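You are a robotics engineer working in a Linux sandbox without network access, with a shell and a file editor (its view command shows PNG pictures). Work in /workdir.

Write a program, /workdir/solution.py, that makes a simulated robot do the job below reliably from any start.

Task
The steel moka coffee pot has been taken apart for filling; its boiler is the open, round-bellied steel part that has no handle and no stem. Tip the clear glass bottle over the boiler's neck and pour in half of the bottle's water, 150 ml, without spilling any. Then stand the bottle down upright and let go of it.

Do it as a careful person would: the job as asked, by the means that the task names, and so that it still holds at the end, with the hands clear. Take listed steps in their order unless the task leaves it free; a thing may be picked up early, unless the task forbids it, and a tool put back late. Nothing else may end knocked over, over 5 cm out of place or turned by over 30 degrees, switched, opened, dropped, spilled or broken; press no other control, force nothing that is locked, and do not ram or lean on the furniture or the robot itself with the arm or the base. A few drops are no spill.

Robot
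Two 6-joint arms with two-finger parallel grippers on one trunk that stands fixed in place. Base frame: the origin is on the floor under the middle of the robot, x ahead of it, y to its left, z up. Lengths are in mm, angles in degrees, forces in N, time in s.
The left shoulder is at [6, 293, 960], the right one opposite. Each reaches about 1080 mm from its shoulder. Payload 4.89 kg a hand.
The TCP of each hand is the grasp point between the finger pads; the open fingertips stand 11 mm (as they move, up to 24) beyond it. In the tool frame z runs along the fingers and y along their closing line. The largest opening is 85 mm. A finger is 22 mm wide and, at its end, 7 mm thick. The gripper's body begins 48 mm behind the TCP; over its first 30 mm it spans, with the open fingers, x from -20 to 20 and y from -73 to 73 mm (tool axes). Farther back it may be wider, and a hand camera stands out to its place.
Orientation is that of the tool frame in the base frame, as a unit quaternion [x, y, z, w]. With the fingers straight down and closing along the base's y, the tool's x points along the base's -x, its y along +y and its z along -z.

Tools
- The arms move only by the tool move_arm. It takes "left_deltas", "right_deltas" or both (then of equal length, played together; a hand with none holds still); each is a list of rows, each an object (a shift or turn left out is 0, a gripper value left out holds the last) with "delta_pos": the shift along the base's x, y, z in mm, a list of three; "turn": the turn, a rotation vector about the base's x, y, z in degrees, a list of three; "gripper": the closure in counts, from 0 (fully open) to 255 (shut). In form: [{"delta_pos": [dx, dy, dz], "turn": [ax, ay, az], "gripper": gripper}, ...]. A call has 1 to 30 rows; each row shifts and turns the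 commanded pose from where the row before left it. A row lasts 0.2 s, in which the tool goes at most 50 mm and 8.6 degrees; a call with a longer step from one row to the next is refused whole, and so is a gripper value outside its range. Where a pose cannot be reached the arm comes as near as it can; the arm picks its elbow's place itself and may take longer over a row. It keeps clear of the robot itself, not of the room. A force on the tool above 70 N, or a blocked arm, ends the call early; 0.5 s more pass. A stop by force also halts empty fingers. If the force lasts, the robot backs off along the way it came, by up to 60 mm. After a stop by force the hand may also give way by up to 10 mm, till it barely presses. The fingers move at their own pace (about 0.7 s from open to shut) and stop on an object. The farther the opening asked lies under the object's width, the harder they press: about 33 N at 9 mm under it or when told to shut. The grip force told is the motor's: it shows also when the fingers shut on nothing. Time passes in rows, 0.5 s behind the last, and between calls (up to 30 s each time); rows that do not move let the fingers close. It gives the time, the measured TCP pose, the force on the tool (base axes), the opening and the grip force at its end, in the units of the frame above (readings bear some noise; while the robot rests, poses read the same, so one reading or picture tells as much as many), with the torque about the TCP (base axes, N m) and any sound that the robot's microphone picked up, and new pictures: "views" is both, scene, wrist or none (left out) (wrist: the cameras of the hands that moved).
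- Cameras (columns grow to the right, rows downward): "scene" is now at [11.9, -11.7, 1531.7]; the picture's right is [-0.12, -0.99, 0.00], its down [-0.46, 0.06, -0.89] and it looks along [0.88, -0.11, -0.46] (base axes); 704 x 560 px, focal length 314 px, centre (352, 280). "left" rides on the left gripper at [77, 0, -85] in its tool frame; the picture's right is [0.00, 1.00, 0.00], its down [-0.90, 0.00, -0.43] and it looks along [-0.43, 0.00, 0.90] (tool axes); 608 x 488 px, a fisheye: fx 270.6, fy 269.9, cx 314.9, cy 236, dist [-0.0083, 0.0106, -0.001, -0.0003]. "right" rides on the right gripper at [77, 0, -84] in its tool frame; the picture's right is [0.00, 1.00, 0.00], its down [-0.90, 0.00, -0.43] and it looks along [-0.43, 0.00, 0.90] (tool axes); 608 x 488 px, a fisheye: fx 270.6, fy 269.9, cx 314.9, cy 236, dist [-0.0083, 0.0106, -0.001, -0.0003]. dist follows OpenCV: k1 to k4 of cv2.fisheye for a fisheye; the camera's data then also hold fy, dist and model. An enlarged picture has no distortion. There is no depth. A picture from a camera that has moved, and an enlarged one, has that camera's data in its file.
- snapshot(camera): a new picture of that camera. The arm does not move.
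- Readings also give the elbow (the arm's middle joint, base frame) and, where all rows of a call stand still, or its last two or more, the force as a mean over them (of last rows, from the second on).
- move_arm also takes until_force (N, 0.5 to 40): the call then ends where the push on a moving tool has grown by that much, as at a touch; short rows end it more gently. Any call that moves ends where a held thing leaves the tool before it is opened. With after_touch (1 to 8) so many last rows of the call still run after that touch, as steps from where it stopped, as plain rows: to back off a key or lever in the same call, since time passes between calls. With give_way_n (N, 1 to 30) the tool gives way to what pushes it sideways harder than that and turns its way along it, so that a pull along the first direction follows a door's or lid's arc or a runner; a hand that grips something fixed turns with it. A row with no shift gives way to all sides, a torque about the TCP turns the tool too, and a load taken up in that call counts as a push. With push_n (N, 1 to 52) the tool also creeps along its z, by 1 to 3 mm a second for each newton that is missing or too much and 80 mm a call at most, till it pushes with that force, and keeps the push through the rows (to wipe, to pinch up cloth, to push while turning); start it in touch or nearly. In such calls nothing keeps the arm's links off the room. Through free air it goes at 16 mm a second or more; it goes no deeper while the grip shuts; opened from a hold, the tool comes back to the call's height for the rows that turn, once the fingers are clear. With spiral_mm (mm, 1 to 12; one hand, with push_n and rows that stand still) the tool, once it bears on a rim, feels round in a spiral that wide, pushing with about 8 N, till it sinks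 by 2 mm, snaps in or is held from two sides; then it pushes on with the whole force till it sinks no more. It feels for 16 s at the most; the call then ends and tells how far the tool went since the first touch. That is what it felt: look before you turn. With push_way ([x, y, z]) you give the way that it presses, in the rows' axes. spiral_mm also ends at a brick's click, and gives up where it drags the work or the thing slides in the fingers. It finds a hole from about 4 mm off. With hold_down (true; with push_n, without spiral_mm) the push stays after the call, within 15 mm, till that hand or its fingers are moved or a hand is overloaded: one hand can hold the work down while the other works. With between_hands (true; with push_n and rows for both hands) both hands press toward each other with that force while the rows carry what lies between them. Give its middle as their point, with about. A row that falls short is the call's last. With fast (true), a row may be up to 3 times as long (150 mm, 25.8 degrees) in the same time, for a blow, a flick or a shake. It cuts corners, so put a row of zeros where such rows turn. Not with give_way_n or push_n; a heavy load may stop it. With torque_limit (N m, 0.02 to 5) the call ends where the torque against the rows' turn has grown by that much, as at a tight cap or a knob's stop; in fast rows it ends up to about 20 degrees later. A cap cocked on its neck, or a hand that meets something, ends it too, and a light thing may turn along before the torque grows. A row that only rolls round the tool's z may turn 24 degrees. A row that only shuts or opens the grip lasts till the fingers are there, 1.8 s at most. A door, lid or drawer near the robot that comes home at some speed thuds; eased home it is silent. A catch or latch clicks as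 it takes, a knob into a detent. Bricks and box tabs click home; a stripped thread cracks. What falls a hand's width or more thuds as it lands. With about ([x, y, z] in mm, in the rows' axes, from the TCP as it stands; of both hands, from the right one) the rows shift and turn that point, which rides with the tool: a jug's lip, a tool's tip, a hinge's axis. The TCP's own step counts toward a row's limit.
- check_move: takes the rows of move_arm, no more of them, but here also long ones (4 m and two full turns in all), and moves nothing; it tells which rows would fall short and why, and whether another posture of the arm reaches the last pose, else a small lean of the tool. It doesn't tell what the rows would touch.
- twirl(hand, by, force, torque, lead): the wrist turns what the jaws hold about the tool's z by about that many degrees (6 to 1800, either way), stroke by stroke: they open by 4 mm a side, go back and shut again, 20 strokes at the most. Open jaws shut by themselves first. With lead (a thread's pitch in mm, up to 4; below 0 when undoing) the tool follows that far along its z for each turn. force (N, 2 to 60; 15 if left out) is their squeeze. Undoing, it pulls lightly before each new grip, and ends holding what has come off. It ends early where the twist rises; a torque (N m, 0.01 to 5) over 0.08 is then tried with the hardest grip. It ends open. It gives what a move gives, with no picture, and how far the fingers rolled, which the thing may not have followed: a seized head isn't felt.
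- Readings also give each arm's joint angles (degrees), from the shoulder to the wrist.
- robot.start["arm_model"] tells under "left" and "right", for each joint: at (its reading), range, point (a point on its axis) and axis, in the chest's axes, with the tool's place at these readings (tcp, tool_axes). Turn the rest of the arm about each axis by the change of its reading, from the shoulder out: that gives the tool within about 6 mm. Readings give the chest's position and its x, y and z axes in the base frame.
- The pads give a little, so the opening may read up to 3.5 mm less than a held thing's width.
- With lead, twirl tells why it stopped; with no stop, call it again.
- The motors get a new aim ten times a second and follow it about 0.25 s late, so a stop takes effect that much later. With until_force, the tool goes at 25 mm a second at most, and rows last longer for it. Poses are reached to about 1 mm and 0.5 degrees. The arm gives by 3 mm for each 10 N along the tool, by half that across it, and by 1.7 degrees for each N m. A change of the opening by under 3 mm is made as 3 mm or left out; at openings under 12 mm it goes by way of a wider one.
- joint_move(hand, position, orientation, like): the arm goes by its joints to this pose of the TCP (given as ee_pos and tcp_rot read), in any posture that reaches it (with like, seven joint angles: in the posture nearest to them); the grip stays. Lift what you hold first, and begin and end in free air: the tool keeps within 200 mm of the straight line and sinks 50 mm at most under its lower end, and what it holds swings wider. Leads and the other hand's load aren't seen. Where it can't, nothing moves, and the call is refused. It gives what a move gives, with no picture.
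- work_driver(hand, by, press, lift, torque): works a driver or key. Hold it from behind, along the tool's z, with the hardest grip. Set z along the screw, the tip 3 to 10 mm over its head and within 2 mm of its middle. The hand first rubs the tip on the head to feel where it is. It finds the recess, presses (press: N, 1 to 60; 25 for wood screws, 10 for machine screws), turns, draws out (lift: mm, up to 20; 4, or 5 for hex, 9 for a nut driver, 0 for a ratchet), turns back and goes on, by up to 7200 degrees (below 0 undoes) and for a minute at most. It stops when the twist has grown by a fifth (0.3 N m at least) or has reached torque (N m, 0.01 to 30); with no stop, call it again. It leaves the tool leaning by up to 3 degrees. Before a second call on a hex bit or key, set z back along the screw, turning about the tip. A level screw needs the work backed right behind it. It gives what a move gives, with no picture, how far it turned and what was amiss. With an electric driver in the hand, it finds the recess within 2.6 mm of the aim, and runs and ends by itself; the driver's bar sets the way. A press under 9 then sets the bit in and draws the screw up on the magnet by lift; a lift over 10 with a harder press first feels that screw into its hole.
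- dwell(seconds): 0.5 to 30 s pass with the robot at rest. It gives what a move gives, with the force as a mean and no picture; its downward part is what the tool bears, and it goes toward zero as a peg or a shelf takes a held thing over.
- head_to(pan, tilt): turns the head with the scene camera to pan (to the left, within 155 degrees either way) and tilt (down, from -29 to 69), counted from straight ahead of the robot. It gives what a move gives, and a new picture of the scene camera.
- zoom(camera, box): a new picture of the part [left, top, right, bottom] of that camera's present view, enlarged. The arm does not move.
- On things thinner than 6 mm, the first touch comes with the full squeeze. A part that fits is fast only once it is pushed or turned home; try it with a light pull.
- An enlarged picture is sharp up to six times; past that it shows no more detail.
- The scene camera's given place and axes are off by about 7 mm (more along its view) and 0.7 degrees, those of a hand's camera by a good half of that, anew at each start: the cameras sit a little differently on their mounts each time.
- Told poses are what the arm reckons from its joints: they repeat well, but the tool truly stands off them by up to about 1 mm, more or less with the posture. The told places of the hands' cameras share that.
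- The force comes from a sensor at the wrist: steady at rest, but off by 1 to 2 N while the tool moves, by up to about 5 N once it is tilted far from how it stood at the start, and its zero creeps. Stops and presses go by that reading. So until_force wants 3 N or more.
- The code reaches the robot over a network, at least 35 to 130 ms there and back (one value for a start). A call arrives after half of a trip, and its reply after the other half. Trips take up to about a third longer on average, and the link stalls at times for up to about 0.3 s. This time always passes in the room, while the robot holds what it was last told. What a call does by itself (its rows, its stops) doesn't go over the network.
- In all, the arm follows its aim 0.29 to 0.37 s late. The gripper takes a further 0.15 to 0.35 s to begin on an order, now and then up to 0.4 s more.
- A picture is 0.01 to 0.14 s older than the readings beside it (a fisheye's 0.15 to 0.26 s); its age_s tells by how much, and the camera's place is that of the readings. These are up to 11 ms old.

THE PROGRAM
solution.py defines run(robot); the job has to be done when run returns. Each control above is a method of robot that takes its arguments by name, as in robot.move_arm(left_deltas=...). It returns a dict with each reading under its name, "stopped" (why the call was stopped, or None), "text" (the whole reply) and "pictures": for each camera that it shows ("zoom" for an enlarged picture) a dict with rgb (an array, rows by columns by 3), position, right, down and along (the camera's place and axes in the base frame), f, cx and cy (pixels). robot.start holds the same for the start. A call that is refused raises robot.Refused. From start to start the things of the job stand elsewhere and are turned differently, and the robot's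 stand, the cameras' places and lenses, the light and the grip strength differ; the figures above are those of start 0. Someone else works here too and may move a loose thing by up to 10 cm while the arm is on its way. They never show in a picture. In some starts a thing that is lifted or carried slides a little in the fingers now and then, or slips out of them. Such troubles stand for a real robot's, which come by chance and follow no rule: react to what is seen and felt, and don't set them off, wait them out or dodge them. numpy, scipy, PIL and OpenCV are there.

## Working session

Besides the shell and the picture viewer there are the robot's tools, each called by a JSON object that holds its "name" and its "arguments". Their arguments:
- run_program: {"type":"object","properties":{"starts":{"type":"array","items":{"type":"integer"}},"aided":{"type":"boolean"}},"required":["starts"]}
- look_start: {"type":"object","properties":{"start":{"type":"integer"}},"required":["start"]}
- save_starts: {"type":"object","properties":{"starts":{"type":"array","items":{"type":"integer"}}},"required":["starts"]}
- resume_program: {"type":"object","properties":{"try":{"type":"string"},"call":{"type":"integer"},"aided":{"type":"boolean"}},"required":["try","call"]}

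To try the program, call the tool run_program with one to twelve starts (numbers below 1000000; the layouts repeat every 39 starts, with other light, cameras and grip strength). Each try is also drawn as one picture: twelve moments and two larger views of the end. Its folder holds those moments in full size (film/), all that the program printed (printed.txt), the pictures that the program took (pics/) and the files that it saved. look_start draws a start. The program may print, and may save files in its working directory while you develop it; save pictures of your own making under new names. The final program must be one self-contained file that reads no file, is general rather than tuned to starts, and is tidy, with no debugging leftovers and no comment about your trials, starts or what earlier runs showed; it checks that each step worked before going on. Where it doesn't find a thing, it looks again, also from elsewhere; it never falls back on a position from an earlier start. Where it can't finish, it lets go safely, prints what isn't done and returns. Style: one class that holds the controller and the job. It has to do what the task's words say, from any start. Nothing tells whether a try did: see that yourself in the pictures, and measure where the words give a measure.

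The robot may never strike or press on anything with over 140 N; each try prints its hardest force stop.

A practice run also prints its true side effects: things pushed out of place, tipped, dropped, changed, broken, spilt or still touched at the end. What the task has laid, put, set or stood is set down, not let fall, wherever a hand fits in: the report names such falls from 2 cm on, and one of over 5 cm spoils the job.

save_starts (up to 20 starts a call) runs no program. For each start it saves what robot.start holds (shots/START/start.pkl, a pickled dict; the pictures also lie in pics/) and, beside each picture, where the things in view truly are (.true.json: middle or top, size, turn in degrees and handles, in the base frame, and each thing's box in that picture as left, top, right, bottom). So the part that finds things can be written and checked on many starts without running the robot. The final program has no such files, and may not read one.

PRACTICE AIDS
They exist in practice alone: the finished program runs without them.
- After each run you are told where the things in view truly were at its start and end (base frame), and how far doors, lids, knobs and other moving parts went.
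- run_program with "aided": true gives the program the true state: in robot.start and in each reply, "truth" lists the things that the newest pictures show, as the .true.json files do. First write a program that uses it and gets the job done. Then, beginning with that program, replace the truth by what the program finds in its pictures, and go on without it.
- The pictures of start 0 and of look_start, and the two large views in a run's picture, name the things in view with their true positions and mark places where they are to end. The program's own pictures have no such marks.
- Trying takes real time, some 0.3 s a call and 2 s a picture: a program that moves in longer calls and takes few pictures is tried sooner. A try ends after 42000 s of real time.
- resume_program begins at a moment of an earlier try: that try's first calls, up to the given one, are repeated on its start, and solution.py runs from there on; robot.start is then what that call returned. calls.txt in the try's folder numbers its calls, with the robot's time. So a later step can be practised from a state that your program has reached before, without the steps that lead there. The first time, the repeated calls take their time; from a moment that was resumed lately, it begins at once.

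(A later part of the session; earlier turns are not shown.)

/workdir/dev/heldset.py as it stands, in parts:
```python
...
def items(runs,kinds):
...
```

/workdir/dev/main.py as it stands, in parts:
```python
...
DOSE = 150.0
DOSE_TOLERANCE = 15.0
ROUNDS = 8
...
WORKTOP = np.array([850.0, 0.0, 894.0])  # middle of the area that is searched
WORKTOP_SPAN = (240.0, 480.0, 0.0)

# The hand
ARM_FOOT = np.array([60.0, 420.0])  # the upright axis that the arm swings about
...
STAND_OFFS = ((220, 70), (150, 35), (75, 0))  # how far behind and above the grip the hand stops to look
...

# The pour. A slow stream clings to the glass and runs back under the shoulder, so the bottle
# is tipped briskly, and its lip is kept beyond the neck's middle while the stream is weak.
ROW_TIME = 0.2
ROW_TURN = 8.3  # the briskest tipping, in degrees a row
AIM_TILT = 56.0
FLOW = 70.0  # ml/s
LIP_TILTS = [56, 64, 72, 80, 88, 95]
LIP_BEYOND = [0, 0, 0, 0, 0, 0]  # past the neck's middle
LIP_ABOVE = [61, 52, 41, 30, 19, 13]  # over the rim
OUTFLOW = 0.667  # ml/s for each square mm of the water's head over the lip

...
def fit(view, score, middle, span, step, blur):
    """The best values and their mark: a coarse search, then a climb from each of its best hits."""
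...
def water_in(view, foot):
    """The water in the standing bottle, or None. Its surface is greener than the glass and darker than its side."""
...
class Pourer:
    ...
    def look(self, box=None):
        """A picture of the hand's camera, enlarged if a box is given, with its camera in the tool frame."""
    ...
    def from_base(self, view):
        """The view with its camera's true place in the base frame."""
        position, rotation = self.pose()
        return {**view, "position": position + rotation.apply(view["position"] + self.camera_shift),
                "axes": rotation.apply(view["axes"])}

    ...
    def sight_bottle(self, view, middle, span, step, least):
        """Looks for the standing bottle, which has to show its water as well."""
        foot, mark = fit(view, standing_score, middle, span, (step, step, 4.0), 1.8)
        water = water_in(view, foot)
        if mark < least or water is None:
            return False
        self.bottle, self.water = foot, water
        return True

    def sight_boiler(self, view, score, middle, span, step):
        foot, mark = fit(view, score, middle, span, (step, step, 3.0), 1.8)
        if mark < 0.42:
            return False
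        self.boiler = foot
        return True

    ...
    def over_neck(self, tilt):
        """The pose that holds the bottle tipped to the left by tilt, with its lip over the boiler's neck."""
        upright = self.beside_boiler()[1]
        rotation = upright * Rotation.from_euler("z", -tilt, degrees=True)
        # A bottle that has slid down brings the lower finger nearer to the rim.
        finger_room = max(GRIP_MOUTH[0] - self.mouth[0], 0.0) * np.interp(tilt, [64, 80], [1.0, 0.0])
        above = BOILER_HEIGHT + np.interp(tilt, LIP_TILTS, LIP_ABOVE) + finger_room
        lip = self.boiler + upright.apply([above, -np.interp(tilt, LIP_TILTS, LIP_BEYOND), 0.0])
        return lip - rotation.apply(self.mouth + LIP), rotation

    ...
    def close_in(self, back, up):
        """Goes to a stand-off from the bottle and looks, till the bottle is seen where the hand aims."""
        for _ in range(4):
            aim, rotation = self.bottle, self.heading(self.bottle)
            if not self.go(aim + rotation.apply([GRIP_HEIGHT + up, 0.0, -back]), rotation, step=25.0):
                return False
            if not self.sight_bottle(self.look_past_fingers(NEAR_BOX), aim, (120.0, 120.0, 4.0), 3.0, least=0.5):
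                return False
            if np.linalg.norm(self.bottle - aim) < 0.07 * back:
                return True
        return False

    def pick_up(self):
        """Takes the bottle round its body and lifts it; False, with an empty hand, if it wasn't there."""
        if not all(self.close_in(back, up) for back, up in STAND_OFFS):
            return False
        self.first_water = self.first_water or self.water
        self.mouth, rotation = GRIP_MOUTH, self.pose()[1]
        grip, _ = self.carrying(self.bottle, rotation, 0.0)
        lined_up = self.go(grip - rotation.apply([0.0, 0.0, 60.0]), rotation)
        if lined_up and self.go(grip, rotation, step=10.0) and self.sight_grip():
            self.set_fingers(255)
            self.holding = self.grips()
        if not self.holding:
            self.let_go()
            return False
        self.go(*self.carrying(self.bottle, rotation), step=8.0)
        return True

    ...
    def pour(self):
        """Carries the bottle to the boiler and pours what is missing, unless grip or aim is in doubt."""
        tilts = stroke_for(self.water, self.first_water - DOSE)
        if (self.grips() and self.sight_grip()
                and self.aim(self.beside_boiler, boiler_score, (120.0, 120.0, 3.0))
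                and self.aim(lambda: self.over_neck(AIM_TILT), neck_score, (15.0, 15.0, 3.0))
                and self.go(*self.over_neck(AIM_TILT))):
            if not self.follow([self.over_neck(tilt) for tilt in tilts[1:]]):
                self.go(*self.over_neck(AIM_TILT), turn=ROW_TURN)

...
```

```bash
cd /workdir/dev; python - <<'EOF'
s=open('main.py').read()
s=s.replace('''# The pour. A slow stream clings to the glass and runs back under the shoulder, so the bottle
# is tipped briskly, and its lip is kept beyond the neck's middle while the stream is weak.
''','''# The pour. A weak stream clings to the glass and a strong one overshoots the neck, so the
# bottle is tipped briskly to an even flow, and briskly back.
''')
s=s.replace("FLOW = 70.0  # ml/s\n","FLOW = 52.0  # ml/s\n")
s=s.replace('''LIP_TILTS = [56, 64, 72, 80, 88, 95]
LIP_BEYOND = [0, 0, 0, 0, 0, 0]  # past the neck's middle
LIP_ABOVE = [61, 52, 41, 30, 19, 13]  # over the rim
''','''LIP_SHORT = 3.0  # of the neck's middle
LIP_ABOVE = ([56, 64, 72, 80, 88, 95], [61, 52, 41, 30, 19, 13])  # tilts, heights over the rim
''')
s=s.replace("np.interp(tilt, LIP_TILTS, LIP_ABOVE)","np.interp(tilt, *LIP_ABOVE)")
s=s.replace("upright.apply([above, -np.interp(tilt, LIP_TILTS, LIP_BEYOND), 0.0])","upright.apply([above, LIP_SHORT, 0.0])")
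s=s.replace('''        foot, mark = fit(view, standing_score, middle, span, (step, step, 4.0), 1.8)
''','''        foot, _ = fit(view, standing_score, middle, span, (step, step, 4.0), 1.8)
        foot, mark = fit(view, standing_score, foot, (6.0, 6.0, 6.0), (1.2, 1.2, 1.2), 1.2)
''')
open('main.py','w').write(s)
EOF
diff main_v2.py main.py
cat > st3.py <<'EOF'
import sys,time,numpy as np
from heldset import *
np.set_printoptions(precision=1,suppress=True,linewidth=200)
its=[it for it in items(['008','012'],['standing']) if it['ctx']=='survey']
for it in its:
    f2,m2=fit(it['view'],standing_score,it['v'],(6,6,6),(1.2,1.2,1.2),1.2)
    print(it['name'],it['mark'],'%.2f'%m2,it['e'],(f2-it['v']+it['e']) if it['e'] is not None else '',it['water'],round(water_in(it['view'],f2) or 0))
EOF
python st3.py
```

```text
47,48c47,48
< # The pour. A slow stream clings to the glass and runs back under the shoulder, so the bottle
< # is tipped briskly, and its lip is kept beyond the neck's middle while the stream is weak.
---
> # The pour. A weak stream clings to the glass and a strong one overshoots the neck, so the
> # bottle is tipped briskly to an even flow, and briskly back.
52,55c52,54
< FLOW = 70.0  # ml/s
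< LIP_TILTS = [56, 64, 72, 80, 88, 95]
< LIP_BEYOND = [0, 0, 0, 0, 0, 0]  # past the neck's middle
< LIP_ABOVE = [61, 52, 41, 30, 19, 13]  # over the rim
---
> FLOW = 52.0  # ml/s
> LIP_SHORT = 3.0  # of the neck's middle
> LIP_ABOVE = ([56, 64, 72, 80, 88, 95], [61, 52, 41, 30, 19, 13])  # tilts, heights over the rim
379c378,379
<         foot, mark = fit(view, standing_score, middle, span, (step, step, 4.0), 1.8)
---
>         foot, _ = fit(view, standing_score, middle, span, (step, step, 4.0), 1.8)
>         foot, mark = fit(view, standing_score, foot, (6.0, 6.0, 6.0), (1.2, 1.2, 1.2), 1.2)
397c397
<         if mark < 0.31:
---
>         if mark < 0.27:
436,437c436,437
<         above = BOILER_HEIGHT + np.interp(tilt, LIP_TILTS, LIP_ABOVE) + finger_room
<         lip = self.boiler + upright.apply([above, -np.interp(tilt, LIP_TILTS, LIP_BEYOND), 0.0])
---
>         above = BOILER_HEIGHT + np.interp(tilt, *LIP_ABOVE) + finger_room
>         lip = self.boiler + upright.apply([above, LIP_SHORT, 0.0])
008_start15#0 0.72 0.72 [-8.6  1.6  0.8] [-9.2  2.1  1.3] 303 303
008_start15#9 0.74 0.74 [-5.   3.  -1.2] [-5.2  3.  -0.7] 302 301
008_start16#0 0.71 0.71 [-2.  -4.4 -2. ] [-2.6 -3.4 -1. ] 302 301
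008_start17#0 0.74 0.74 [-3.2 -3.   1.6] [-3.4 -3.   1.7] 301 301
008_start18#0 0.74 0.74 [-0.2  1.8  1.2] [0.3 1.6 1. ] 303 302
008_start19#0 0.74 0.74 [-0.  -0.6  4. ] [ 0.2 -1.   3.9] 303 302
008_start20#0 0.74 0.74 [-0.2  2.4 -2. ] [-0.3  2.5 -2. ] 301 302
008_start21#0 0.71 0.71 [4.6 4.4 1.6] [4.6 4.5 1.7] 303 303
008_start22#0 0.7 0.70 [-0.8  5.4  2. ] [-0.9  5.5  1.9] 305 307
008_start23#0 0.72 0.73 [-4.4  0.8 -0.4] [-4.4  0.6 -0.5] 302 302
008_start24#0 0.67 0.67 [-1.2  3.   1.6] [-1.   2.4  1.5] 303 303
008_start25#0 0.75 0.75 [-2.  -0.2  0.8] [-2.5  0.3  1.3] 301 301
008_start25#14 0.76 0.76 [-0.6  3.  -0.4] [-1.   3.2 -0. ] 158 158
008_start26#0 0.75 0.75 [-4.6 -5.   0.8] [-5.4 -4.5  1.5] 305 305
012_start39#0 0.72 0.72 [-3.2 -0.2 -0.4] [-3.3 -0.2 -0.4] 305 305
012_start40#0 0.77 0.77 [ 0.8 -3.8  2. ] [ 1.4 -4.   1.6] 302 301
012_start41#0 0.74 0.74 [-2.6 -0.8 -1.2] [-2.8 -0.4 -1. ] 299 299
012_start41#9 0.74 0.74 [-1.4 -0.2 -2.8] [-1.4 -0.2 -2.7] 299 300
012_start42#0 0.76 0.76 [-0.8  0.6  2. ] [-0.3  0.1  1.6] 304 304
012_start43#0 0.71 0.71 [-4.4  1.8  2. ] [-4.3  1.7  1.8] 304 305
012_start44#0 0.73 0.73 [-2.   3.8  4.8] [-2.1  3.8  5. ] 309 308
012_start45#0 0.71 0.71 [-3.2  1.8  2. ] [-2.8  1.6  1.6] 303 303
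012_start46#0 0.71 0.72 [-3.2  2.   3.6] [-3.1  1.9  3.7] 307 305
012_start47#0 0.73 0.73 [0.4 1.8 0.4] [0.8 1.6 0.2] 303 302
012_start48#0 0.69 0.69 [3.4 2.  3.6] [3.3 2.4 3.6] 304 307
012_start49#0 0.75 0.75 [-2.6 -1.6  1.6] [-2.8 -1.1  2. ] 301 301
012_start51#0 0.73 0.73 [ 0.4 -2.   2. ] [ 0.6 -2.5  1.8] 302 301
```

```bash
cd /workdir/dev; python - <<'EOF'
s=open('main.py').read()
old='''        if not all(self.close_in(back, up) for back, up in STAND_OFFS):
            return False
'''
new='''        for back, up in STAND_OFFS:
            if not self.close_in(back, up):
                return False
            if up:  # the boiler's neck shows from above
                self.sight_boiler(self.from_base(self.look()), boiler_score, self.boiler, MOVED_SPAN, 4.0)
'''
assert old in s
s=s.replace(old,new)
s=s.replace('''WORKTOP_SPAN = (240.0, 480.0, 0.0)
''','''WORKTOP_SPAN = (240.0, 480.0, 0.0)
MOVED_SPAN = (120.0, 120.0, 3.0)  # how far from its last place a thing is searched for
''')
s=s.replace("aim, (120.0, 120.0, 4.0), 3.0, least=0.5)","aim, MOVED_SPAN, 3.0, least=0.52)")
s=s.replace("boiler_score, (120.0, 120.0, 3.0))","boiler_score, MOVED_SPAN)")
s=s.replace("DOSE_TOLERANCE = 15.0","DOSE_TOLERANCE = 13.0")
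open('main.py','w').write(s)
EOF
grep -n "MOVED_SPAN" main.py; cat main.py wrap.py > ../solution.py; python -c "import ast;ast.parse(open('../solution.py').read())"
```

```text
33:MOVED_SPAN = (120.0, 120.0, 3.0)  # how far from its last place a thing is searched for
472:            if not self.sight_bottle(self.look_past_fingers(NEAR_BOX), aim, MOVED_SPAN, 3.0, least=0.52):
484:                self.sight_boiler(self.from_base(self.look()), boiler_score, self.boiler, MOVED_SPAN, 4.0)
513:                and self.aim(self.beside_boiler, boiler_score, MOVED_SPAN)
```

{"name": "run_program", "arguments": {"starts": [52,53,54,55,56,57,58,59,60,61,62,63], "aided": false}}

```text
start 52: the program ran to its end; ended at 63 s after 37 calls; force stops 0; side effects: none; picture: runs/013_start52/film.png
truly, at the start (base frame, mm): soda flask middle [824.0, -121.0, 977.0], turned 58.0 degrees; moka pot middle [923.0, 51.0, 940.0], turned -111.0 degrees
truly, at the end (base frame, mm): soda flask middle [853.0, -120.0, 977.0], turned 58.0 degrees; moka pot middle [923.0, 51.0, 940.0], turned -111.0 degrees; hob two zone key middle [794.0, -60.0, 896.0], slid to -0.0 (shut 0.0, open 2.0); hob three zone key middle [794.0, -100.0, 896.0], slid to -0.0 (shut 0.0, open 2.0); hob four zone key middle [794.0, -140.0, 896.0], slid to -0.0 (shut 0.0, open 2.0); oven temperature dial middle [694.0, -80.0, 807.0], turned to 0.0 degrees (shut 0.0, open 260.0); oven mode dial middle [694.0, 260.0, 807.0], turned to 0.0 degrees (shut 0.0, open 270.0); open caddy middle [902.0, -400.0, 970.0], turned -170.0 degrees; serving dish middle [767.0, -460.0, 918.0], turned -180.0 degrees; narrow drawer middle [911.0, -356.0, 785.0], slid to 0.0 (shut 0.0, open 405.0)
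truly, parts that move: oven mode dial turns from 0 (shut) to 270 (open) degrees: 0 at the start, 0 to 0 on the way, 0 at the end; oven temperature dial turns from 0 (shut) to 260 (open) degrees: 0 at the start, 0 to 0 on the way, 0 at the end; hob minus key slides from 0 (shut) to 2 (open) mm: -0 at the start, -0 to -0 on the way, -0 at the end; hob power key slides from 0 (shut) to 2 (open) mm: -0 at the start, -0 to -0 on the way, -0 at the end; hob plus key slides from 0 (shut) to 2 (open) mm: -0 at the start, -0 to -0 on the way, -0 at the end; hob one zone key slides from 0 (shut) to 2 (open) mm: -0 at the start, -0 to -0 on the way, -0 at the end; hob two zone key slides from 0 (shut) to 2 (open) mm: -0 at the start, -0 to -0 on the way, -0 at the end; hob three zone key slides from 0 (shut) to 2 (open) mm: 1.5 at the start, -0 to 1.5 on the way, -0 at the end
Done: poured 148 of 301 ml; the bottle stands upright.
rounds 1 fails []

start 53: the program ran to its end; ended at 102 s after 63 calls; force stops 0; side effects: none; picture: runs/013_start53/film.png
truly, at the start (base frame, mm): soda flask middle [780.0, -200.0, 977.0], turned 180.0 degrees; moka pot middle [914.0, -37.0, 940.0], turned 68.0 degrees; hob four zone key middle [744.0, -240.0, 896.0], slid to -0.0 (shut 0.0, open 2.0); hob two zone key middle [744.0, -160.0, 896.0], slid to -0.0 (shut 0.0, open 2.0)
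truly, at the end (base frame, mm): soda flask middle [801.0, -202.0, 977.0], turned 178.0 degrees; moka pot middle [914.0, -37.0, 940.0], turned 68.0 degrees; hob two zone key middle [744.0, -160.0, 896.0], slid to -0.0 (shut 0.0, open 2.0); hob three zone key middle [744.0, -200.0, 896.0], slid to -0.0 (shut 0.0, open 2.0); hob four zone key middle [744.0, -240.0, 896.0], slid to -0.0 (shut 0.0, open 2.0); oven temperature dial middle [644.0, -180.0, 807.0], turned to 0.0 degrees (shut 0.0, open 260.0); oven mode dial middle [644.0, 160.0, 807.0], turned to -0.0 degrees (shut 0.0, open 270.0); open caddy middle [851.0, -500.0, 970.0], turned -170.0 degrees; espresso cup middle [615.0, -617.0, 1457.0], turned 105.0 degrees
truly, parts that move: hob four zone key slides from 0 (shut) to 2 (open) mm: -0 at the start, -0 to -0 on the way, -0 at the end; hob two zone key slides from 0 (shut) to 2 (open) mm: -0 at the start, -0 to -0 on the way, -0 at the end; hob power key slides from 0 (shut) to 2 (open) mm: -0 at the start, -0 to -0 on the way, -0 at the end; oven mode dial turns from 0 (shut) to 270 (open) degrees: -0 at the start, -0 to -0 on the way, -0 at the end; moka pot lid turns from 0 (shut) to 105 (open) degrees: -0 at the start, -0 to -0 on the way, -0 at the end; oven temperature dial turns from 0 (shut) to 260 (open) degrees: 0 at the start, 0 to 0 on the way, 0 at the end; hob minus key slides from 0 (shut) to 2 (open) mm: -0 at the start, -0 to -0 on the way, -0 at the end; hob plus key slides from 0 (shut) to 2 (open) mm: -0 at the start, -0 to -0 on the way, -0 at the end
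Done: poured 152 of 303 ml; the bottle stands upright.
rounds 2 fails []

start 54: the program ran to its end; ended at 68 s after 37 calls; force stops 0; side effects: none; picture: runs/013_start54/film.png
truly, at the start (base frame, mm): soda flask middle [780.0, -100.0, 977.0], turned 180.0 degrees; moka pot middle [873.0, 163.0, 940.0], turned 106.0 degrees; hob four zone key middle [744.0, -140.0, 896.0], slid to -0.0 (shut 0.0, open 2.0); hob two zone key middle [744.0, -60.0, 896.0], slid to -0.0 (shut 0.0, open 2.0); hob one zone key middle [744.0, -20.0, 896.0], slid to -0.0 (shut 0.0, open 2.0); oven temperature dial middle [644.0, -80.0, 807.0], turned to 0.0 degrees (shut 0.0, open 260.0)
truly, at the end (base frame, mm): soda flask middle [805.0, -101.0, 977.0], turned -178.0 degrees; moka pot middle [873.0, 163.0, 940.0], turned 106.0 degrees; hob two zone key middle [744.0, -60.0, 896.0], slid to -0.0 (shut 0.0, open 2.0); hob three zone key middle [744.0, -100.0, 896.0], slid to -0.0 (shut 0.0, open 2.0); hob four zone key middle [744.0, -140.0, 896.0], slid to -0.0 (shut 0.0, open 2.0); oven temperature dial middle [644.0, -80.0, 807.0], turned to 0.0 degrees (shut 0.0, open 260.0); oven mode dial middle [644.0, 260.0, 807.0], turned to 0.0 degrees (shut 0.0, open 270.0); open caddy middle [835.0, -400.0, 970.0], turned -170.0 degrees; narrow drawer middle [861.0, -356.0, 785.0], slid to 0.0 (shut 0.0, open 405.0)
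truly, parts that move: hob four zone key slides from 0 (shut) to 2 (open) mm: -0 at the start, -0 to -0 on the way, -0 at the end; hob two zone key slides from 0 (shut) to 2 (open) mm: -0 at the start, -0 to -0 on the way, -0 at the end; hob one zone key slides from 0 (shut) to 2 (open) mm: -0 at the start, -0 to -0 on the way, -0 at the end; oven temperature dial turns from 0 (shut) to 260 (open) degrees: 0 at the start, 0 to 0 on the way, 0 at the end; hob plus key slides from 0 (shut) to 2 (open) mm: -0 at the start, -0 to -0 on the way, -0 at the end; oven mode dial turns from 0 (shut) to 270 (open) degrees: 0 at the start, 0 to 0 on the way, 0 at the end; hob minus key slides from 0 (shut) to 2 (open) mm: -0 at the start, -0 to -0 on the way, -0 at the end; hob power key slides from 0 (shut) to 2 (open) mm: -0 at the start, -0 to -0 on the way, -0 at the end
Done: poured 154 of 301 ml; the bottle stands upright.
rounds 1 fails []

start 55: the program ran to its end; ended at 63 s after 37 calls; force stops 0; side effects: none; picture: runs/013_start55/film.png
truly, at the start (base frame, mm): soda flask middle [780.0, -250.0, 977.0], turned 180.0 degrees; moka pot middle [905.0, -15.0, 940.0], turned -105.0 degrees
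truly, at the end (base frame, mm): soda flask middle [799.0, -252.0, 977.0], turned 180.0 degrees; moka pot middle [905.0, -15.0, 940.0], turned -105.0 degrees; hob two zone key middle [744.0, -210.0, 896.0], slid to -0.0 (shut 0.0, open 2.0); hob three zone key middle [744.0, -250.0, 896.0], slid to -0.0 (shut 0.0, open 2.0); hob four zone key middle [744.0, -290.0, 896.0], slid to -0.0 (shut 0.0, open 2.0); oven temperature dial middle [644.0, -230.0, 807.0], turned to 0.0 degrees (shut 0.0, open 260.0); oven mode dial middle [644.0, 110.0, 807.0], turned to 0.0 degrees (shut 0.0, open 270.0); open caddy middle [890.0, -550.0, 970.0], turned -170.0 degrees
truly, parts that move: oven mode dial turns from 0 (shut) to 270 (open) degrees: 0 at the start, 0 to 0 on the way, 0 at the end; moka pot lid turns from 0 (shut) to 105 (open) degrees: -0 at the start, -0 to -0 on the way, -0 at the end; hob power key slides from 0 (shut) to 2 (open) mm: -0 at the start, -0 to -0 on the way, -0 at the end; hob minus key slides from 0 (shut) to 2 (open) mm: -0 at the start, -0 to -0 on the way, -0 at the end; hob plus key slides from 0 (shut) to 2 (open) mm: -0 at the start, -0 to -0 on the way, -0 at the end; hob one zone key slides from 0 (shut) to 2 (open) mm: -0 at the start, -0 to -0 on the way, -0 at the end; hob two zone key slides from 0 (shut) to 2 (open) mm: -0 at the start, -0 to -0 on the way, -0 at the end; hob three zone key slides from 0 (shut) to 2 (open) mm: 1.5 at the start, -0 to 1.5 on the way, -0 at the end
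Done: poured 149 of 304 ml; the bottle stands upright.
rounds 1 fails []

start 56: the program ran to its end; ended at 65 s after 37 calls; force stops 0; side effects: none; picture: runs/013_start56/film.png
truly, at the start (base frame, mm): soda flask middle [780.0, -150.0, 977.0], turned 180.0 degrees; moka pot middle [961.0, 84.0, 940.0], turned 158.0 degrees; hob four zone key middle [744.0, -190.0, 896.0], slid to -0.0 (shut 0.0, open 2.0); hob two zone key middle [744.0, -110.0, 896.0], slid to -0.0 (shut 0.0, open 2.0); hob one zone key middle [744.0, -70.0, 896.0], slid to -0.0 (shut 0.0, open 2.0); oven temperature dial middle [644.0, -130.0, 807.0], turned to 0.0 degrees (shut 0.0, open 260.0); hob minus key middle [744.0, 30.0, 896.0], slid to -0.0 (shut 0.0, open 2.0); serving dish middle [688.0, -510.0, 918.0], turned 180.0 degrees; ramekin middle [510.0, -585.0, 1442.0], turned 180.0 degrees
truly, at the end (base frame, mm): soda flask middle [799.0, -151.0, 977.0], turned -179.0 degrees; moka pot middle [961.0, 84.0, 940.0], turned 158.0 degrees; hob one zone key middle [744.0, -70.0, 896.0], slid to -0.0 (shut 0.0, open 2.0); hob two zone key middle [744.0, -110.0, 896.0], slid to -0.0 (shut 0.0, open 2.0); hob three zone key middle [744.0, -150.0, 896.0], slid to -0.0 (shut 0.0, open 2.0); hob four zone key middle [744.0, -190.0, 896.0], slid to -0.0 (shut 0.0, open 2.0); oven temperature dial middle [644.0, -130.0, 807.0], turned to 0.0 degrees (shut 0.0, open 260.0); oven mode dial middle [644.0, 210.0, 807.0], turned to -0.0 degrees (shut 0.0, open 270.0); open caddy middle [823.0, -450.0, 970.0], turned -170.0 degrees; serving dish middle [688.0, -510.0, 918.0], turned 180.0 degrees; ramekin middle [510.0, -585.0, 1442.0], turned 180.0 degrees
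truly, parts that move: hob four zone key slides from 0 (shut) to 2 (open) mm: -0 at the start, -0 to -0 on the way, -0 at the end; hob two zone key slides from 0 (shut) to 2 (open) mm: -0 at the start, -0 to -0 on the way, -0 at the end; hob one zone key slides from 0 (shut) to 2 (open) mm: -0 at the start, -0 to -0 on the way, -0 at the end; oven temperature dial turns from 0 (shut) to 260 (open) degrees: 0 at the start, 0 to 0 on the way, 0 at the end; hob minus key slides from 0 (shut) to 2 (open) mm: -0 at the start, -0 to -0 on the way, -0 at the end; hob power key slides from 0 (shut) to 2 (open) mm: -0 at the start, -0 to -0 on the way, -0 at the end; oven mode dial turns from 0 (shut) to 270 (open) degrees: -0 at the start, -0 to -0 on the way, -0 at the end; moka pot lid turns from 0 (shut) to 105 (open) degrees: -0 at the start, -0 to -0 on the way, -0 at the end
Done: poured 149 of 304 ml; the bottle stands upright.
rounds 1 fails []

start 57: the program ran to its end; ended at 67 s after 37 calls; force stops 0; side effects: none; picture: runs/013_start57/film.png
truly, at the start (base frame, mm): soda flask middle [780.0, -150.0, 977.0], turned 180.0 degrees; moka pot middle [949.0, 110.0, 940.0], turned -144.0 degrees; hob four zone key middle [744.0, -190.0, 896.0], slid to -0.0 (shut 0.0, open 2.0); ramekin middle [510.0, -585.0, 1442.0], turned 180.0 degrees; hob two zone key middle [744.0, -110.0, 896.0], slid to -0.0 (shut 0.0, open 2.0); espresso cup middle [615.0, -567.0, 1457.0], turned 105.0 degrees; oven temperature dial middle [644.0, -130.0, 807.0], turned to 0.0 degrees (shut 0.0, open 260.0); serving dish middle [723.0, -510.0, 918.0], turned 180.0 degrees
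truly, at the end (base frame, mm): soda flask middle [806.0, -151.0, 977.0], turned -179.0 degrees; moka pot middle [949.0, 110.0, 940.0], turned -144.0 degrees; hob two zone key middle [744.0, -110.0, 896.0], slid to -0.0 (shut 0.0, open 2.0); hob three zone key middle [744.0, -150.0, 896.0], slid to -0.0 (shut 0.0, open 2.0); hob four zone key middle [744.0, -190.0, 896.0], slid to -0.0 (shut 0.0, open 2.0); oven temperature dial middle [644.0, -130.0, 807.0], turned to 0.0 degrees (shut 0.0, open 260.0); oven mode dial middle [644.0, 210.0, 807.0], turned to 0.0 degrees (shut 0.0, open 270.0); ramekin middle [510.0, -585.0, 1442.0], turned 180.0 degrees; open caddy middle [858.0, -450.0, 970.0], turned -170.0 degrees; espresso cup middle [615.0, -567.0, 1457.0], turned 105.0 degrees; serving dish middle [723.0, -510.0, 918.0], turned 180.0 degrees
truly, parts that move: hob four zone key slides from 0 (shut) to 2 (open) mm: -0 at the start, -0 to -0 on the way, -0 at the end; hob two zone key slides from 0 (shut) to 2 (open) mm: -0 at the start, -0 to -0 on the way, -0 at the end; oven temperature dial turns from 0 (shut) to 260 (open) degrees: 0 at the start, 0 to 0 on the way, 0 at the end; hob power key slides from 0 (shut) to 2 (open) mm: -0 at the start, -0 to -0 on the way, -0 at the end; hob minus key slides from 0 (shut) to 2 (open) mm: -0 at the start, -0 to -0 on the way, -0 at the end; oven mode dial turns from 0 (shut) to 270 (open) degrees: 0 at the start, 0 to 0 on the way, 0 at the end; moka pot lid turns from 0 (shut) to 105 (open) degrees: -0 at the start, -0 to -0 on the way, -0 at the end; hob plus key slides from 0 (shut) to 2 (open) mm: -0 at the start, -0 to -0 on the way, -0 at the end
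Done: poured 153 of 300 ml; the bottle stands upright.
rounds 1 fails []

start 58: the program ran to its end; ended at 63 s after 37 calls; force stops 0; side effects: none; picture: runs/013_start58/film.png
truly, at the start (base frame, mm): soda flask middle [757.0, -201.0, 977.0], turned 6.0 degrees; moka pot middle [900.0, 77.0, 940.0], turned -70.0 degrees
truly, at the end (base frame, mm): soda flask middle [809.0, -201.0, 977.0], turned 7.0 degrees; moka pot middle [900.0, 77.0, 940.0], turned -70.0 degrees; hob two zone key middle [744.0, -160.0, 896.0], slid to -0.0 (shut 0.0, open 2.0); hob three zone key middle [744.0, -200.0, 896.0], slid to -0.0 (shut 0.0, open 2.0); hob four zone key middle [744.0, -240.0, 896.0], slid to -0.0 (shut 0.0, open 2.0); oven temperature dial middle [644.0, -180.0, 807.0], turned to -0.0 degrees (shut 0.0, open 260.0); oven mode dial middle [644.0, 160.0, 807.0], turned to 0.0 degrees (shut 0.0, open 270.0); open caddy middle [824.0, -500.0, 970.0], turned -170.0 degrees
truly, parts that move: oven mode dial turns from 0 (shut) to 270 (open) degrees: 0 at the start, 0 to 0 on the way, 0 at the end; moka pot lid turns from 0 (shut) to 105 (open) degrees: -0 at the start, -0 to -0 on the way, -0 at the end; oven temperature dial turns from 0 (shut) to 260 (open) degrees: -0 at the start, -0 to -0 on the way, -0 at the end; hob power key slides from 0 (shut) to 2 (open) mm: -0 at the start, -0 to -0 on the way, -0 at the end; hob minus key slides from 0 (shut) to 2 (open) mm: -0 at the start, -0 to -0 on the way, -0 at the end; hob plus key slides from 0 (shut) to 2 (open) mm: -0 at the start, -0 to -0 on the way, -0 at the end; hob one zone key slides from 0 (shut) to 2 (open) mm: -0 at the start, -0 to -0 on the way, -0 at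 the end; hob two zone key slides from 0 (shut) to 2 (open) mm: 1.5 at the start, -0 to 1.5 on the way, -0 at the end
Done: poured 156 of 301 ml; the bottle stands upright.
rounds 1 fails []

start 59: the program ran to its end; ended at 67 s after 39 calls; force stops 0; side effects: none; picture: runs/013_start59/film.png
truly, at the start (base frame, mm): soda flask middle [780.0, -150.0, 977.0], turned 180.0 degrees; moka pot middle [929.0, 146.0, 940.0], turned -61.0 degrees; hob four zone key middle [744.0, -190.0, 896.0], slid to -0.0 (shut 0.0, open 2.0); serving dish middle [686.0, -510.0, 918.0], turned 180.0 degrees; open caddy middle [821.0, -450.0, 970.0], turned -170.0 degrees; hob two zone key middle [744.0, -110.0, 896.0], slid to -0.0 (shut 0.0, open 2.0); moka pot lid middle [780.0, 441.0, 992.0], turned to -0.0 degrees (shut 0.0, open 105.0); sugar bowl middle [730.0, -585.0, 1450.0], turned 180.0 degrees; hob one zone key middle [744.0, -70.0, 896.0], slid to -0.0 (shut 0.0, open 2.0); hob power key middle [744.0, 70.0, 896.0], slid to -0.0 (shut 0.0, open 2.0); oven temperature dial middle [644.0, -130.0, 807.0], turned to -0.0 degrees (shut 0.0, open 260.0); oven mode dial middle [644.0, 210.0, 807.0], turned to -0.0 degrees (shut 0.0, open 270.0); hob minus key middle [744.0, 30.0, 896.0], slid to -0.0 (shut 0.0, open 2.0); moka pot top middle [756.0, 440.0, 939.0], turned 180.0 degrees
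truly, at the end (base frame, mm): soda flask middle [803.0, -153.0, 977.0], turned 180.0 degrees; moka pot middle [929.0, 146.0, 940.0], turned -61.0 degrees; hob one zone key middle [744.0, -70.0, 896.0], slid to -0.0 (shut 0.0, open 2.0); hob two zone key middle [744.0, -110.0, 896.0], slid to -0.0 (shut 0.0, open 2.0); hob three zone key middle [744.0, -150.0, 896.0], slid to -0.0 (shut 0.0, open 2.0); hob four zone key middle [744.0, -190.0, 896.0], slid to -0.0 (shut 0.0, open 2.0); hob power key middle [744.0, 70.0, 896.0], slid to -0.0 (shut 0.0, open 2.0); oven temperature dial middle [644.0, -130.0, 807.0], turned to -0.0 degrees (shut 0.0, open 260.0); oven mode dial middle [644.0, 210.0, 807.0], turned to -0.0 degrees (shut 0.0, open 270.0); serving dish middle [686.0, -510.0, 918.0], turned 180.0 degrees; open caddy middle [821.0, -450.0, 970.0], turned -170.0 degrees; sugar bowl middle [730.0, -585.0, 1450.0], turned 180.0 degrees
truly, parts that move: hob four zone key slides from 0 (shut) to 2 (open) mm: -0 at the start, -0 to -0 on the way, -0 at the end; hob two zone key slides from 0 (shut) to 2 (open) mm: -0 at the start, -0 to -0 on the way, -0 at the end; moka pot lid turns from 0 (shut) to 105 (open) degrees: -0 at the start, -0 to -0 on the way, -0 at the end; hob one zone key slides from 0 (shut) to 2 (open) mm: -0 at the start, -0 to -0 on the way, -0 at the end; hob power key slides from 0 (shut) to 2 (open) mm: -0 at the start, -0 to -0 on the way, -0 at the end; oven temperature dial turns from 0 (shut) to 260 (open) degrees: -0 at the start, -0 to -0 on the way, -0 at the end; oven mode dial turns from 0 (shut) to 270 (open) degrees: -0 at the start, -0 to -0 on the way, -0 at the end; hob minus key slides from 0 (shut) to 2 (open) mm: -0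 at the start, -0 to -0 on the way, -0 at the end
Done: poured 153 of 302 ml; the bottle stands upright.
rounds 1 fails []

start 60: the program ran to its end; ended at 67 s after 42 calls; force stops 0; side effects: none; picture: runs/013_start60/film.png
truly, at the start (base frame, mm): soda flask middle [780.0, -200.0, 977.0], turned 180.0 degrees; moka pot middle [986.0, -24.0, 940.0], turned -149.0 degrees; ramekin middle [510.0, -635.0, 1442.0], turned -180.0 degrees; hob four zone key middle [744.0, -240.0, 896.0], slid to -0.0 (shut 0.0, open 2.0); espresso cup middle [615.0, -617.0, 1457.0], turned 105.0 degrees; hob two zone key middle [744.0, -160.0, 896.0], slid to -0.0 (shut 0.0, open 2.0); oven temperature dial middle [644.0, -180.0, 807.0], turned to 0.0 degrees (shut 0.0, open 260.0)
truly, at the end (base frame, mm): soda flask middle [802.0, -204.0, 977.0], turned 178.0 degrees; moka pot middle [986.0, -24.0, 940.0], turned -149.0 degrees; hob two zone key middle [744.0, -160.0, 896.0], slid to -0.0 (shut 0.0, open 2.0); hob three zone key middle [744.0, -200.0, 896.0], slid to -0.0 (shut 0.0, open 2.0); hob four zone key middle [744.0, -240.0, 896.0], slid to -0.0 (shut 0.0, open 2.0); oven temperature dial middle [644.0, -180.0, 807.0], turned to 0.0 degrees (shut 0.0, open 260.0); oven mode dial middle [644.0, 160.0, 807.0], turned to 0.0 degrees (shut 0.0, open 270.0); ramekin middle [510.0, -635.0, 1442.0], turned -180.0 degrees; espresso cup middle [615.0, -617.0, 1457.0], turned 105.0 degrees
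truly, parts that move: hob four zone key slides from 0 (shut) to 2 (open) mm: -0 at the start, -0 to -0 on the way, -0 at the end; hob two zone key slides from 0 (shut) to 2 (open) mm: -0 at the start, -0 to -0 on the way, -0 at the end; oven temperature dial turns from 0 (shut) to 260 (open) degrees: 0 at the start, 0 to 0 on the way, 0 at the end; hob power key slides from 0 (shut) to 2 (open) mm: -0 at the start, -0 to -0 on the way, -0 at the end; oven mode dial turns from 0 (shut) to 270 (open) degrees: 0 at the start, 0 to 0 on the way, 0 at the end; moka pot lid turns from 0 (shut) to 105 (open) degrees: -0 at the start, -0 to -0 on the way, -0 at the end; hob minus key slides from 0 (shut) to 2 (open) mm: -0 at the start, -0 to -0 on the way, -0 at the end; hob plus key slides from 0 (shut) to 2 (open) mm: -0 at the start, -0 to -0 on the way, -0 at the end
Done: poured 154 of 303 ml; the bottle stands upright.
rounds 1 fails []

start 61: the program ran to its end; ended at 68 s after 40 calls; force stops 0; side effects: none; picture: runs/013_start61/film.png
truly, at the start (base frame, mm): soda flask middle [780.0, -150.0, 977.0], turned 180.0 degrees; moka pot middle [821.0, 119.0, 940.0], turned 149.0 degrees
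truly, at the end (base frame, mm): soda flask middle [798.0, -148.0, 977.0], turned -179.0 degrees; moka pot middle [821.0, 119.0, 940.0], turned 149.0 degrees; hob two zone key middle [744.0, -110.0, 896.0], slid to -0.0 (shut 0.0, open 2.0); hob three zone key middle [744.0, -150.0, 896.0], slid to -0.0 (shut 0.0, open 2.0); hob minus key middle [744.0, 30.0, 896.0], slid to -0.0 (shut 0.0, open 2.0); hob four zone key middle [744.0, -190.0, 896.0], slid to -0.0 (shut 0.0, open 2.0); oven temperature dial middle [644.0, -130.0, 807.0], turned to -0.0 degrees (shut 0.0, open 260.0); oven mode dial middle [644.0, 210.0, 807.0], turned to 0.0 degrees (shut 0.0, open 270.0); open caddy middle [858.0, -450.0, 970.0], turned -170.0 degrees
truly, parts that move: oven mode dial turns from 0 (shut) to 270 (open) degrees: 0 at the start, 0 to 0 on the way, 0 at the end; moka pot lid turns from 0 (shut) to 105 (open) degrees: -0 at the start, -0 to -0 on the way, -0 at the end; oven temperature dial turns from 0 (shut) to 260 (open) degrees: -0 at the start, -0 to -0 on the way, -0 at the end; hob power key slides from 0 (shut) to 2 (open) mm: -0 at the start, -0 to -0 on the way, -0 at the end; hob minus key slides from 0 (shut) to 2 (open) mm: -0 at the start, -0 to -0 on the way, -0 at the end; hob plus key slides from 0 (shut) to 2 (open) mm: -0 at the start, -0 to -0 on the way, -0 at the end; hob one zone key slides from 0 (shut) to 2 (open) mm: -0 at the start, -0 to -0 on the way, -0 at the end; hob two zone key slides from 0 (shut) to 2 (open) mm: -0 at the start, -0 to -0 on the way, -0 at the end
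Done: poured 155 of 303 ml; the bottle stands upright.
rounds 1 fails []

start 62: the program ran to its end; ended at 70 s after 42 calls; force stops 0; side effects: none; picture: runs/013_start62/film.png
truly, at the start (base frame, mm): soda flask middle [780.0, -200.0, 977.0], turned 180.0 degrees; moka pot middle [972.0, 35.0, 940.0], turned 113.0 degrees
truly, at the end (base frame, mm): soda flask middle [807.0, -205.0, 977.0], turned 179.0 degrees; moka pot middle [972.0, 35.0, 940.0], turned 113.0 degrees; hob two zone key middle [744.0, -160.0, 896.0], slid to -0.0 (shut 0.0, open 2.0); hob three zone key middle [744.0, -200.0, 896.0], slid to -0.0 (shut 0.0, open 2.0); hob four zone key middle [744.0, -240.0, 896.0], slid to -0.0 (shut 0.0, open 2.0); oven temperature dial middle [644.0, -180.0, 807.0], turned to 0.0 degrees (shut 0.0, open 260.0); oven mode dial middle [644.0, 160.0, 807.0], turned to 0.0 degrees (shut 0.0, open 270.0); open caddy middle [850.0, -500.0, 970.0], turned -170.0 degrees; narrow drawer middle [861.0, -456.0, 785.0], slid to 0.0 (shut 0.0, open 405.0)
truly, parts that move: oven mode dial turns from 0 (shut) to 270 (open) degrees: 0 at the start, 0 to 0 on the way, 0 at the end; moka pot lid turns from 0 (shut) to 105 (open) degrees: -0 at the start, -0 to -0 on the way, -0 at the end; oven temperature dial turns from 0 (shut) to 260 (open) degrees: 0 at the start, 0 to 0 on the way, 0 at the end; hob power key slides from 0 (shut) to 2 (open) mm: -0 at the start, -0 to -0 on the way, -0 at the end; hob minus key slides from 0 (shut) to 2 (open) mm: -0 at the start, -0 to -0 on the way, -0 at the end; hob plus key slides from 0 (shut) to 2 (open) mm: -0 at the start, -0 to -0 on the way, -0 at the end; hob one zone key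 slides from 0 (shut) to 2 (open) mm: -0 at the start, -0 to -0 on the way, -0 at the end; hob two zone key slides from 0 (shut) to 2 (open) mm: -0 at the start, -0 to -0 on the way, -0 at the end
Done: poured 151 of 302 ml; the bottle stands upright.
rounds 1 fails []

start 63: the program ran to its end; ended at 70 s after 39 calls; force stops 0; side effects: none; picture: runs/013_start63/film.png
truly, at the start (base frame, mm): soda flask middle [775.0, -267.0, 977.0], turned 61.0 degrees; moka pot middle [933.0, 52.0, 940.0], turned -52.0 degrees
truly, at the end (base frame, mm): soda flask middle [808.0, -275.0, 977.0], turned 67.0 degrees; moka pot middle [933.0, 52.0, 940.0], turned -51.0 degrees; hob three zone key middle [744.0, -250.0, 896.0], slid to -0.0 (shut 0.0, open 2.0); hob four zone key middle [744.0, -290.0, 896.0], slid to -0.0 (shut 0.0, open 2.0); oven temperature dial middle [644.0, -230.0, 807.0], turned to -0.0 degrees (shut 0.0, open 260.0); oven mode dial middle [644.0, 110.0, 807.0], turned to 0.0 degrees (shut 0.0, open 270.0); open caddy middle [845.0, -550.0, 970.0], turned -170.0 degrees; narrow drawer middle [861.0, -506.0, 785.0], slid to 0.0 (shut 0.0, open 405.0); serving dish middle [710.0, -610.0, 918.0], turned -180.0 degrees
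truly, parts that move: oven mode dial turns from 0 (shut) to 270 (open) degrees: 0 at the start, 0 to 0 on the way, 0 at the end; moka pot lid turns from 0 (shut) to 105 (open) degrees: -0 at the start, -0 to -0 on the way, -0 at the end; hob power key slides from 0 (shut) to 2 (open) mm: -0 at the start, -0 to -0 on the way, -0 at the end; hob minus key slides from 0 (shut) to 2 (open) mm: -0 at the start, -0 to -0 on the way, -0 at the end; hob plus key slides from 0 (shut) to 2 (open) mm: -0 at the start, -0 to -0 on the way, -0 at the end; hob one zone key slides from 0 (shut) to 2 (open) mm: -0 at the start, -0 to -0 on the way, -0 at the end; hob two zone key slides from 0 (shut) to 2 (open) mm: -0 at the start, -0 to -0 on the way, -0 at the end; hob three zone key slides from 0 (shut) to 2 (open) mm: 1.5 at the start, -0 to 1.5 on the way, -0 at the end
Done: poured 152 of 303 ml; the bottle stands upright.
rounds 1 fails []
```

```bash
cd /workdir/dev; python scan.py 013; for s in 52 53 54 55 56 57 58 59 60 61 62 63; do echo "== $s"; grep -E "fit (boiler|neck)" ../runs/013_start$s/log.txt | awk '{$1="";print}' | tr '\n' ';'; echo; done
```

```text
013_start53 slide 21@pour; slide 5@put_down
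013_start59 slide 5@put_down
013_start60 slide 6@put_down
013_start62 slide 9@aim
013_start63 slide 7@put_down
fingers 69 median 0.54 [(0.46, '013_start58#0'), (0.47, '013_start55#0'), (0.47, '013_start58#3'), (0.47, '013_start58#5')]
standing/survey 26 median 0.74 [(0.69, '013_start63#0'), (0.69, '013_start63#0'), (0.7, '013_start55#0'), (0.7, '013_start55#0')]
boiler/survey 13 median 0.65 [(0.58, '013_start55#0'), (0.59, '013_start60#0'), (0.6, '013_start56#0'), (0.62, '013_start62#0')]
standing 112 median 0.70 [(0.58, '013_start57#15'), (0.62, '013_start55#5'), (0.62, '013_start61#17'), (0.62, '013_start61#17')]
boiler 40 median 0.53 [(0.29, '013_start63#4'), (0.39, '013_start56#4'), (0.39, '013_start60#4'), (0.4, '013_start62#4')]
held 90 median 0.46 [(0.33, '013_start58#7'), (0.33, '013_start61#7'), (0.36, '013_start57#7'), (0.36, '013_start61#16')]
neck 12 median 0.62 [(0.52, '013_start62#13'), (0.54, '013_start55#11'), (0.6, '013_start57#11'), (0.6, '013_start60#11')]
== 52
 boiler #0 [924.4 52.8 896.7] 0.67; boiler #2 [921.6 52.8 896.7] 0.58; boiler #4 [920. 52.4 896.1] 0.56; boiler #9 [922.7 50.9 895.5] 0.67; neck #11 [922.1 50.6 894.9] 0.67;
== 53
 boiler #0 [907.6 -37.2 894.9] 0.65; boiler #2 [915.2 -39.6 894. ] 0.50; boiler #4 [915.6 -39.2 894. ] 0.47; boiler #11 [907. -37.2 895.5] 0.64; boiler #13 [915. -39.2 893.4] 0.53; boiler #15 [917.4 -39.2 893.4] 0.49; boiler #20 [915. -38. 893.7] 0.67; neck #22 [913.5 -38.6 894. ] 0.61;
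== 54
 boiler #0 [874.6 163.2 896.7] 0.68; boiler #2 [870.2 163.6 897.6] 0.54; boiler #4 [871. 163.2 897. ] 0.53; boiler #9 [872.2 163.8 896.4] 0.62; neck #11 [871.3 162.6 896.1] 0.65;
== 55
 boiler #0 [909.4 -18.6 889.5] 0.58; boiler #2 [909.4 -14.2 892.5] 0.49; boiler #4 [907.4 -14.2 894.3] 0.45; boiler #9 [906.5 -14.2 893.7] 0.60; neck #11 [903.8 -15.1 894.9] 0.54;
== 56
 boiler #0 [964.6 82.2 890.7] 0.60; boiler #2 [959. 81.8 896.4] 0.41; boiler #4 [957.8 81.4 896.4] 0.39; boiler #9 [963.7 84. 893.7] 0.62; neck #11 [960.7 83.1 895.2] 0.62;
== 57
 boiler #0 [950.2 106.8 896.4] 0.66; boiler #2 [945. 108. 897.3] 0.44; boiler #4 [933.4 103.2 899.7] 0.42; boiler #9 [948.3 108.3 894.9] 0.62; neck #11 [946.5 107.7 894.9] 0.60;
== 58
 boiler #0 [908.8 78. 894.9] 0.66; boiler #2 [895.2 77.2 897.9] 0.51; boiler #4 [906.8 81.2 893.4] 0.45; boiler #9 [900.5 78.2 895.2] 0.63; neck #11 [898.1 77. 894.6] 0.62;
== 59
 boiler #0 [929.2 147. 893.4] 0.68; boiler #2 [924. 147. 898.5] 0.45; boiler #4 [918. 142.2 900. ] 0.44; boiler #9 [926.7 146.4 896.4] 0.64; neck #11 [927.9 145.8 895.2] 0.65;
== 60
 boiler #0 [980.2 -25.8 897.9] 0.59; boiler #2 [970.2 -24.2 903.6] 0.41; boiler #4 [969.4 -26.2 902.4] 0.39; boiler #9 [986.2 -24.6 895.8] 0.64; neck #11 [985.3 -24.9 895.5] 0.60;
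== 61
 boiler #0 [821.8 120. 892.5] 0.63; boiler #2 [823.8 119.6 892.8] 0.57; boiler #4 [832.6 124. 889.2] 0.43; boiler #9 [821.8 119.8 893.7] 0.59; boiler #11 [821.8 119.5 893.7] 0.60; neck #13 [819.1 118.6 894. ] 0.62;
== 62
 boiler #0 [981.4 32.4 889.2] 0.62; boiler #2 [966.6 34.8 898.8] 0.42; boiler #4 [969. 33.6 897.6] 0.40; boiler #9 [973.9 34.8 894.3] 0.62; boiler #11 [973.3 34.8 894.6] 0.63; neck #13 [971.2 34.5 894.9] 0.52;
== 63
 boiler #0 [936.4 50.4 892.5] 0.65; boiler #2 [928.4 50.8 898.2] 0.43; boiler #4 [880.4 77.6 890.7] 0.29; boiler #9 [934.1 52.9 895.2] 0.61; neck #11 [932. 52.3 895.2] 0.62;
```

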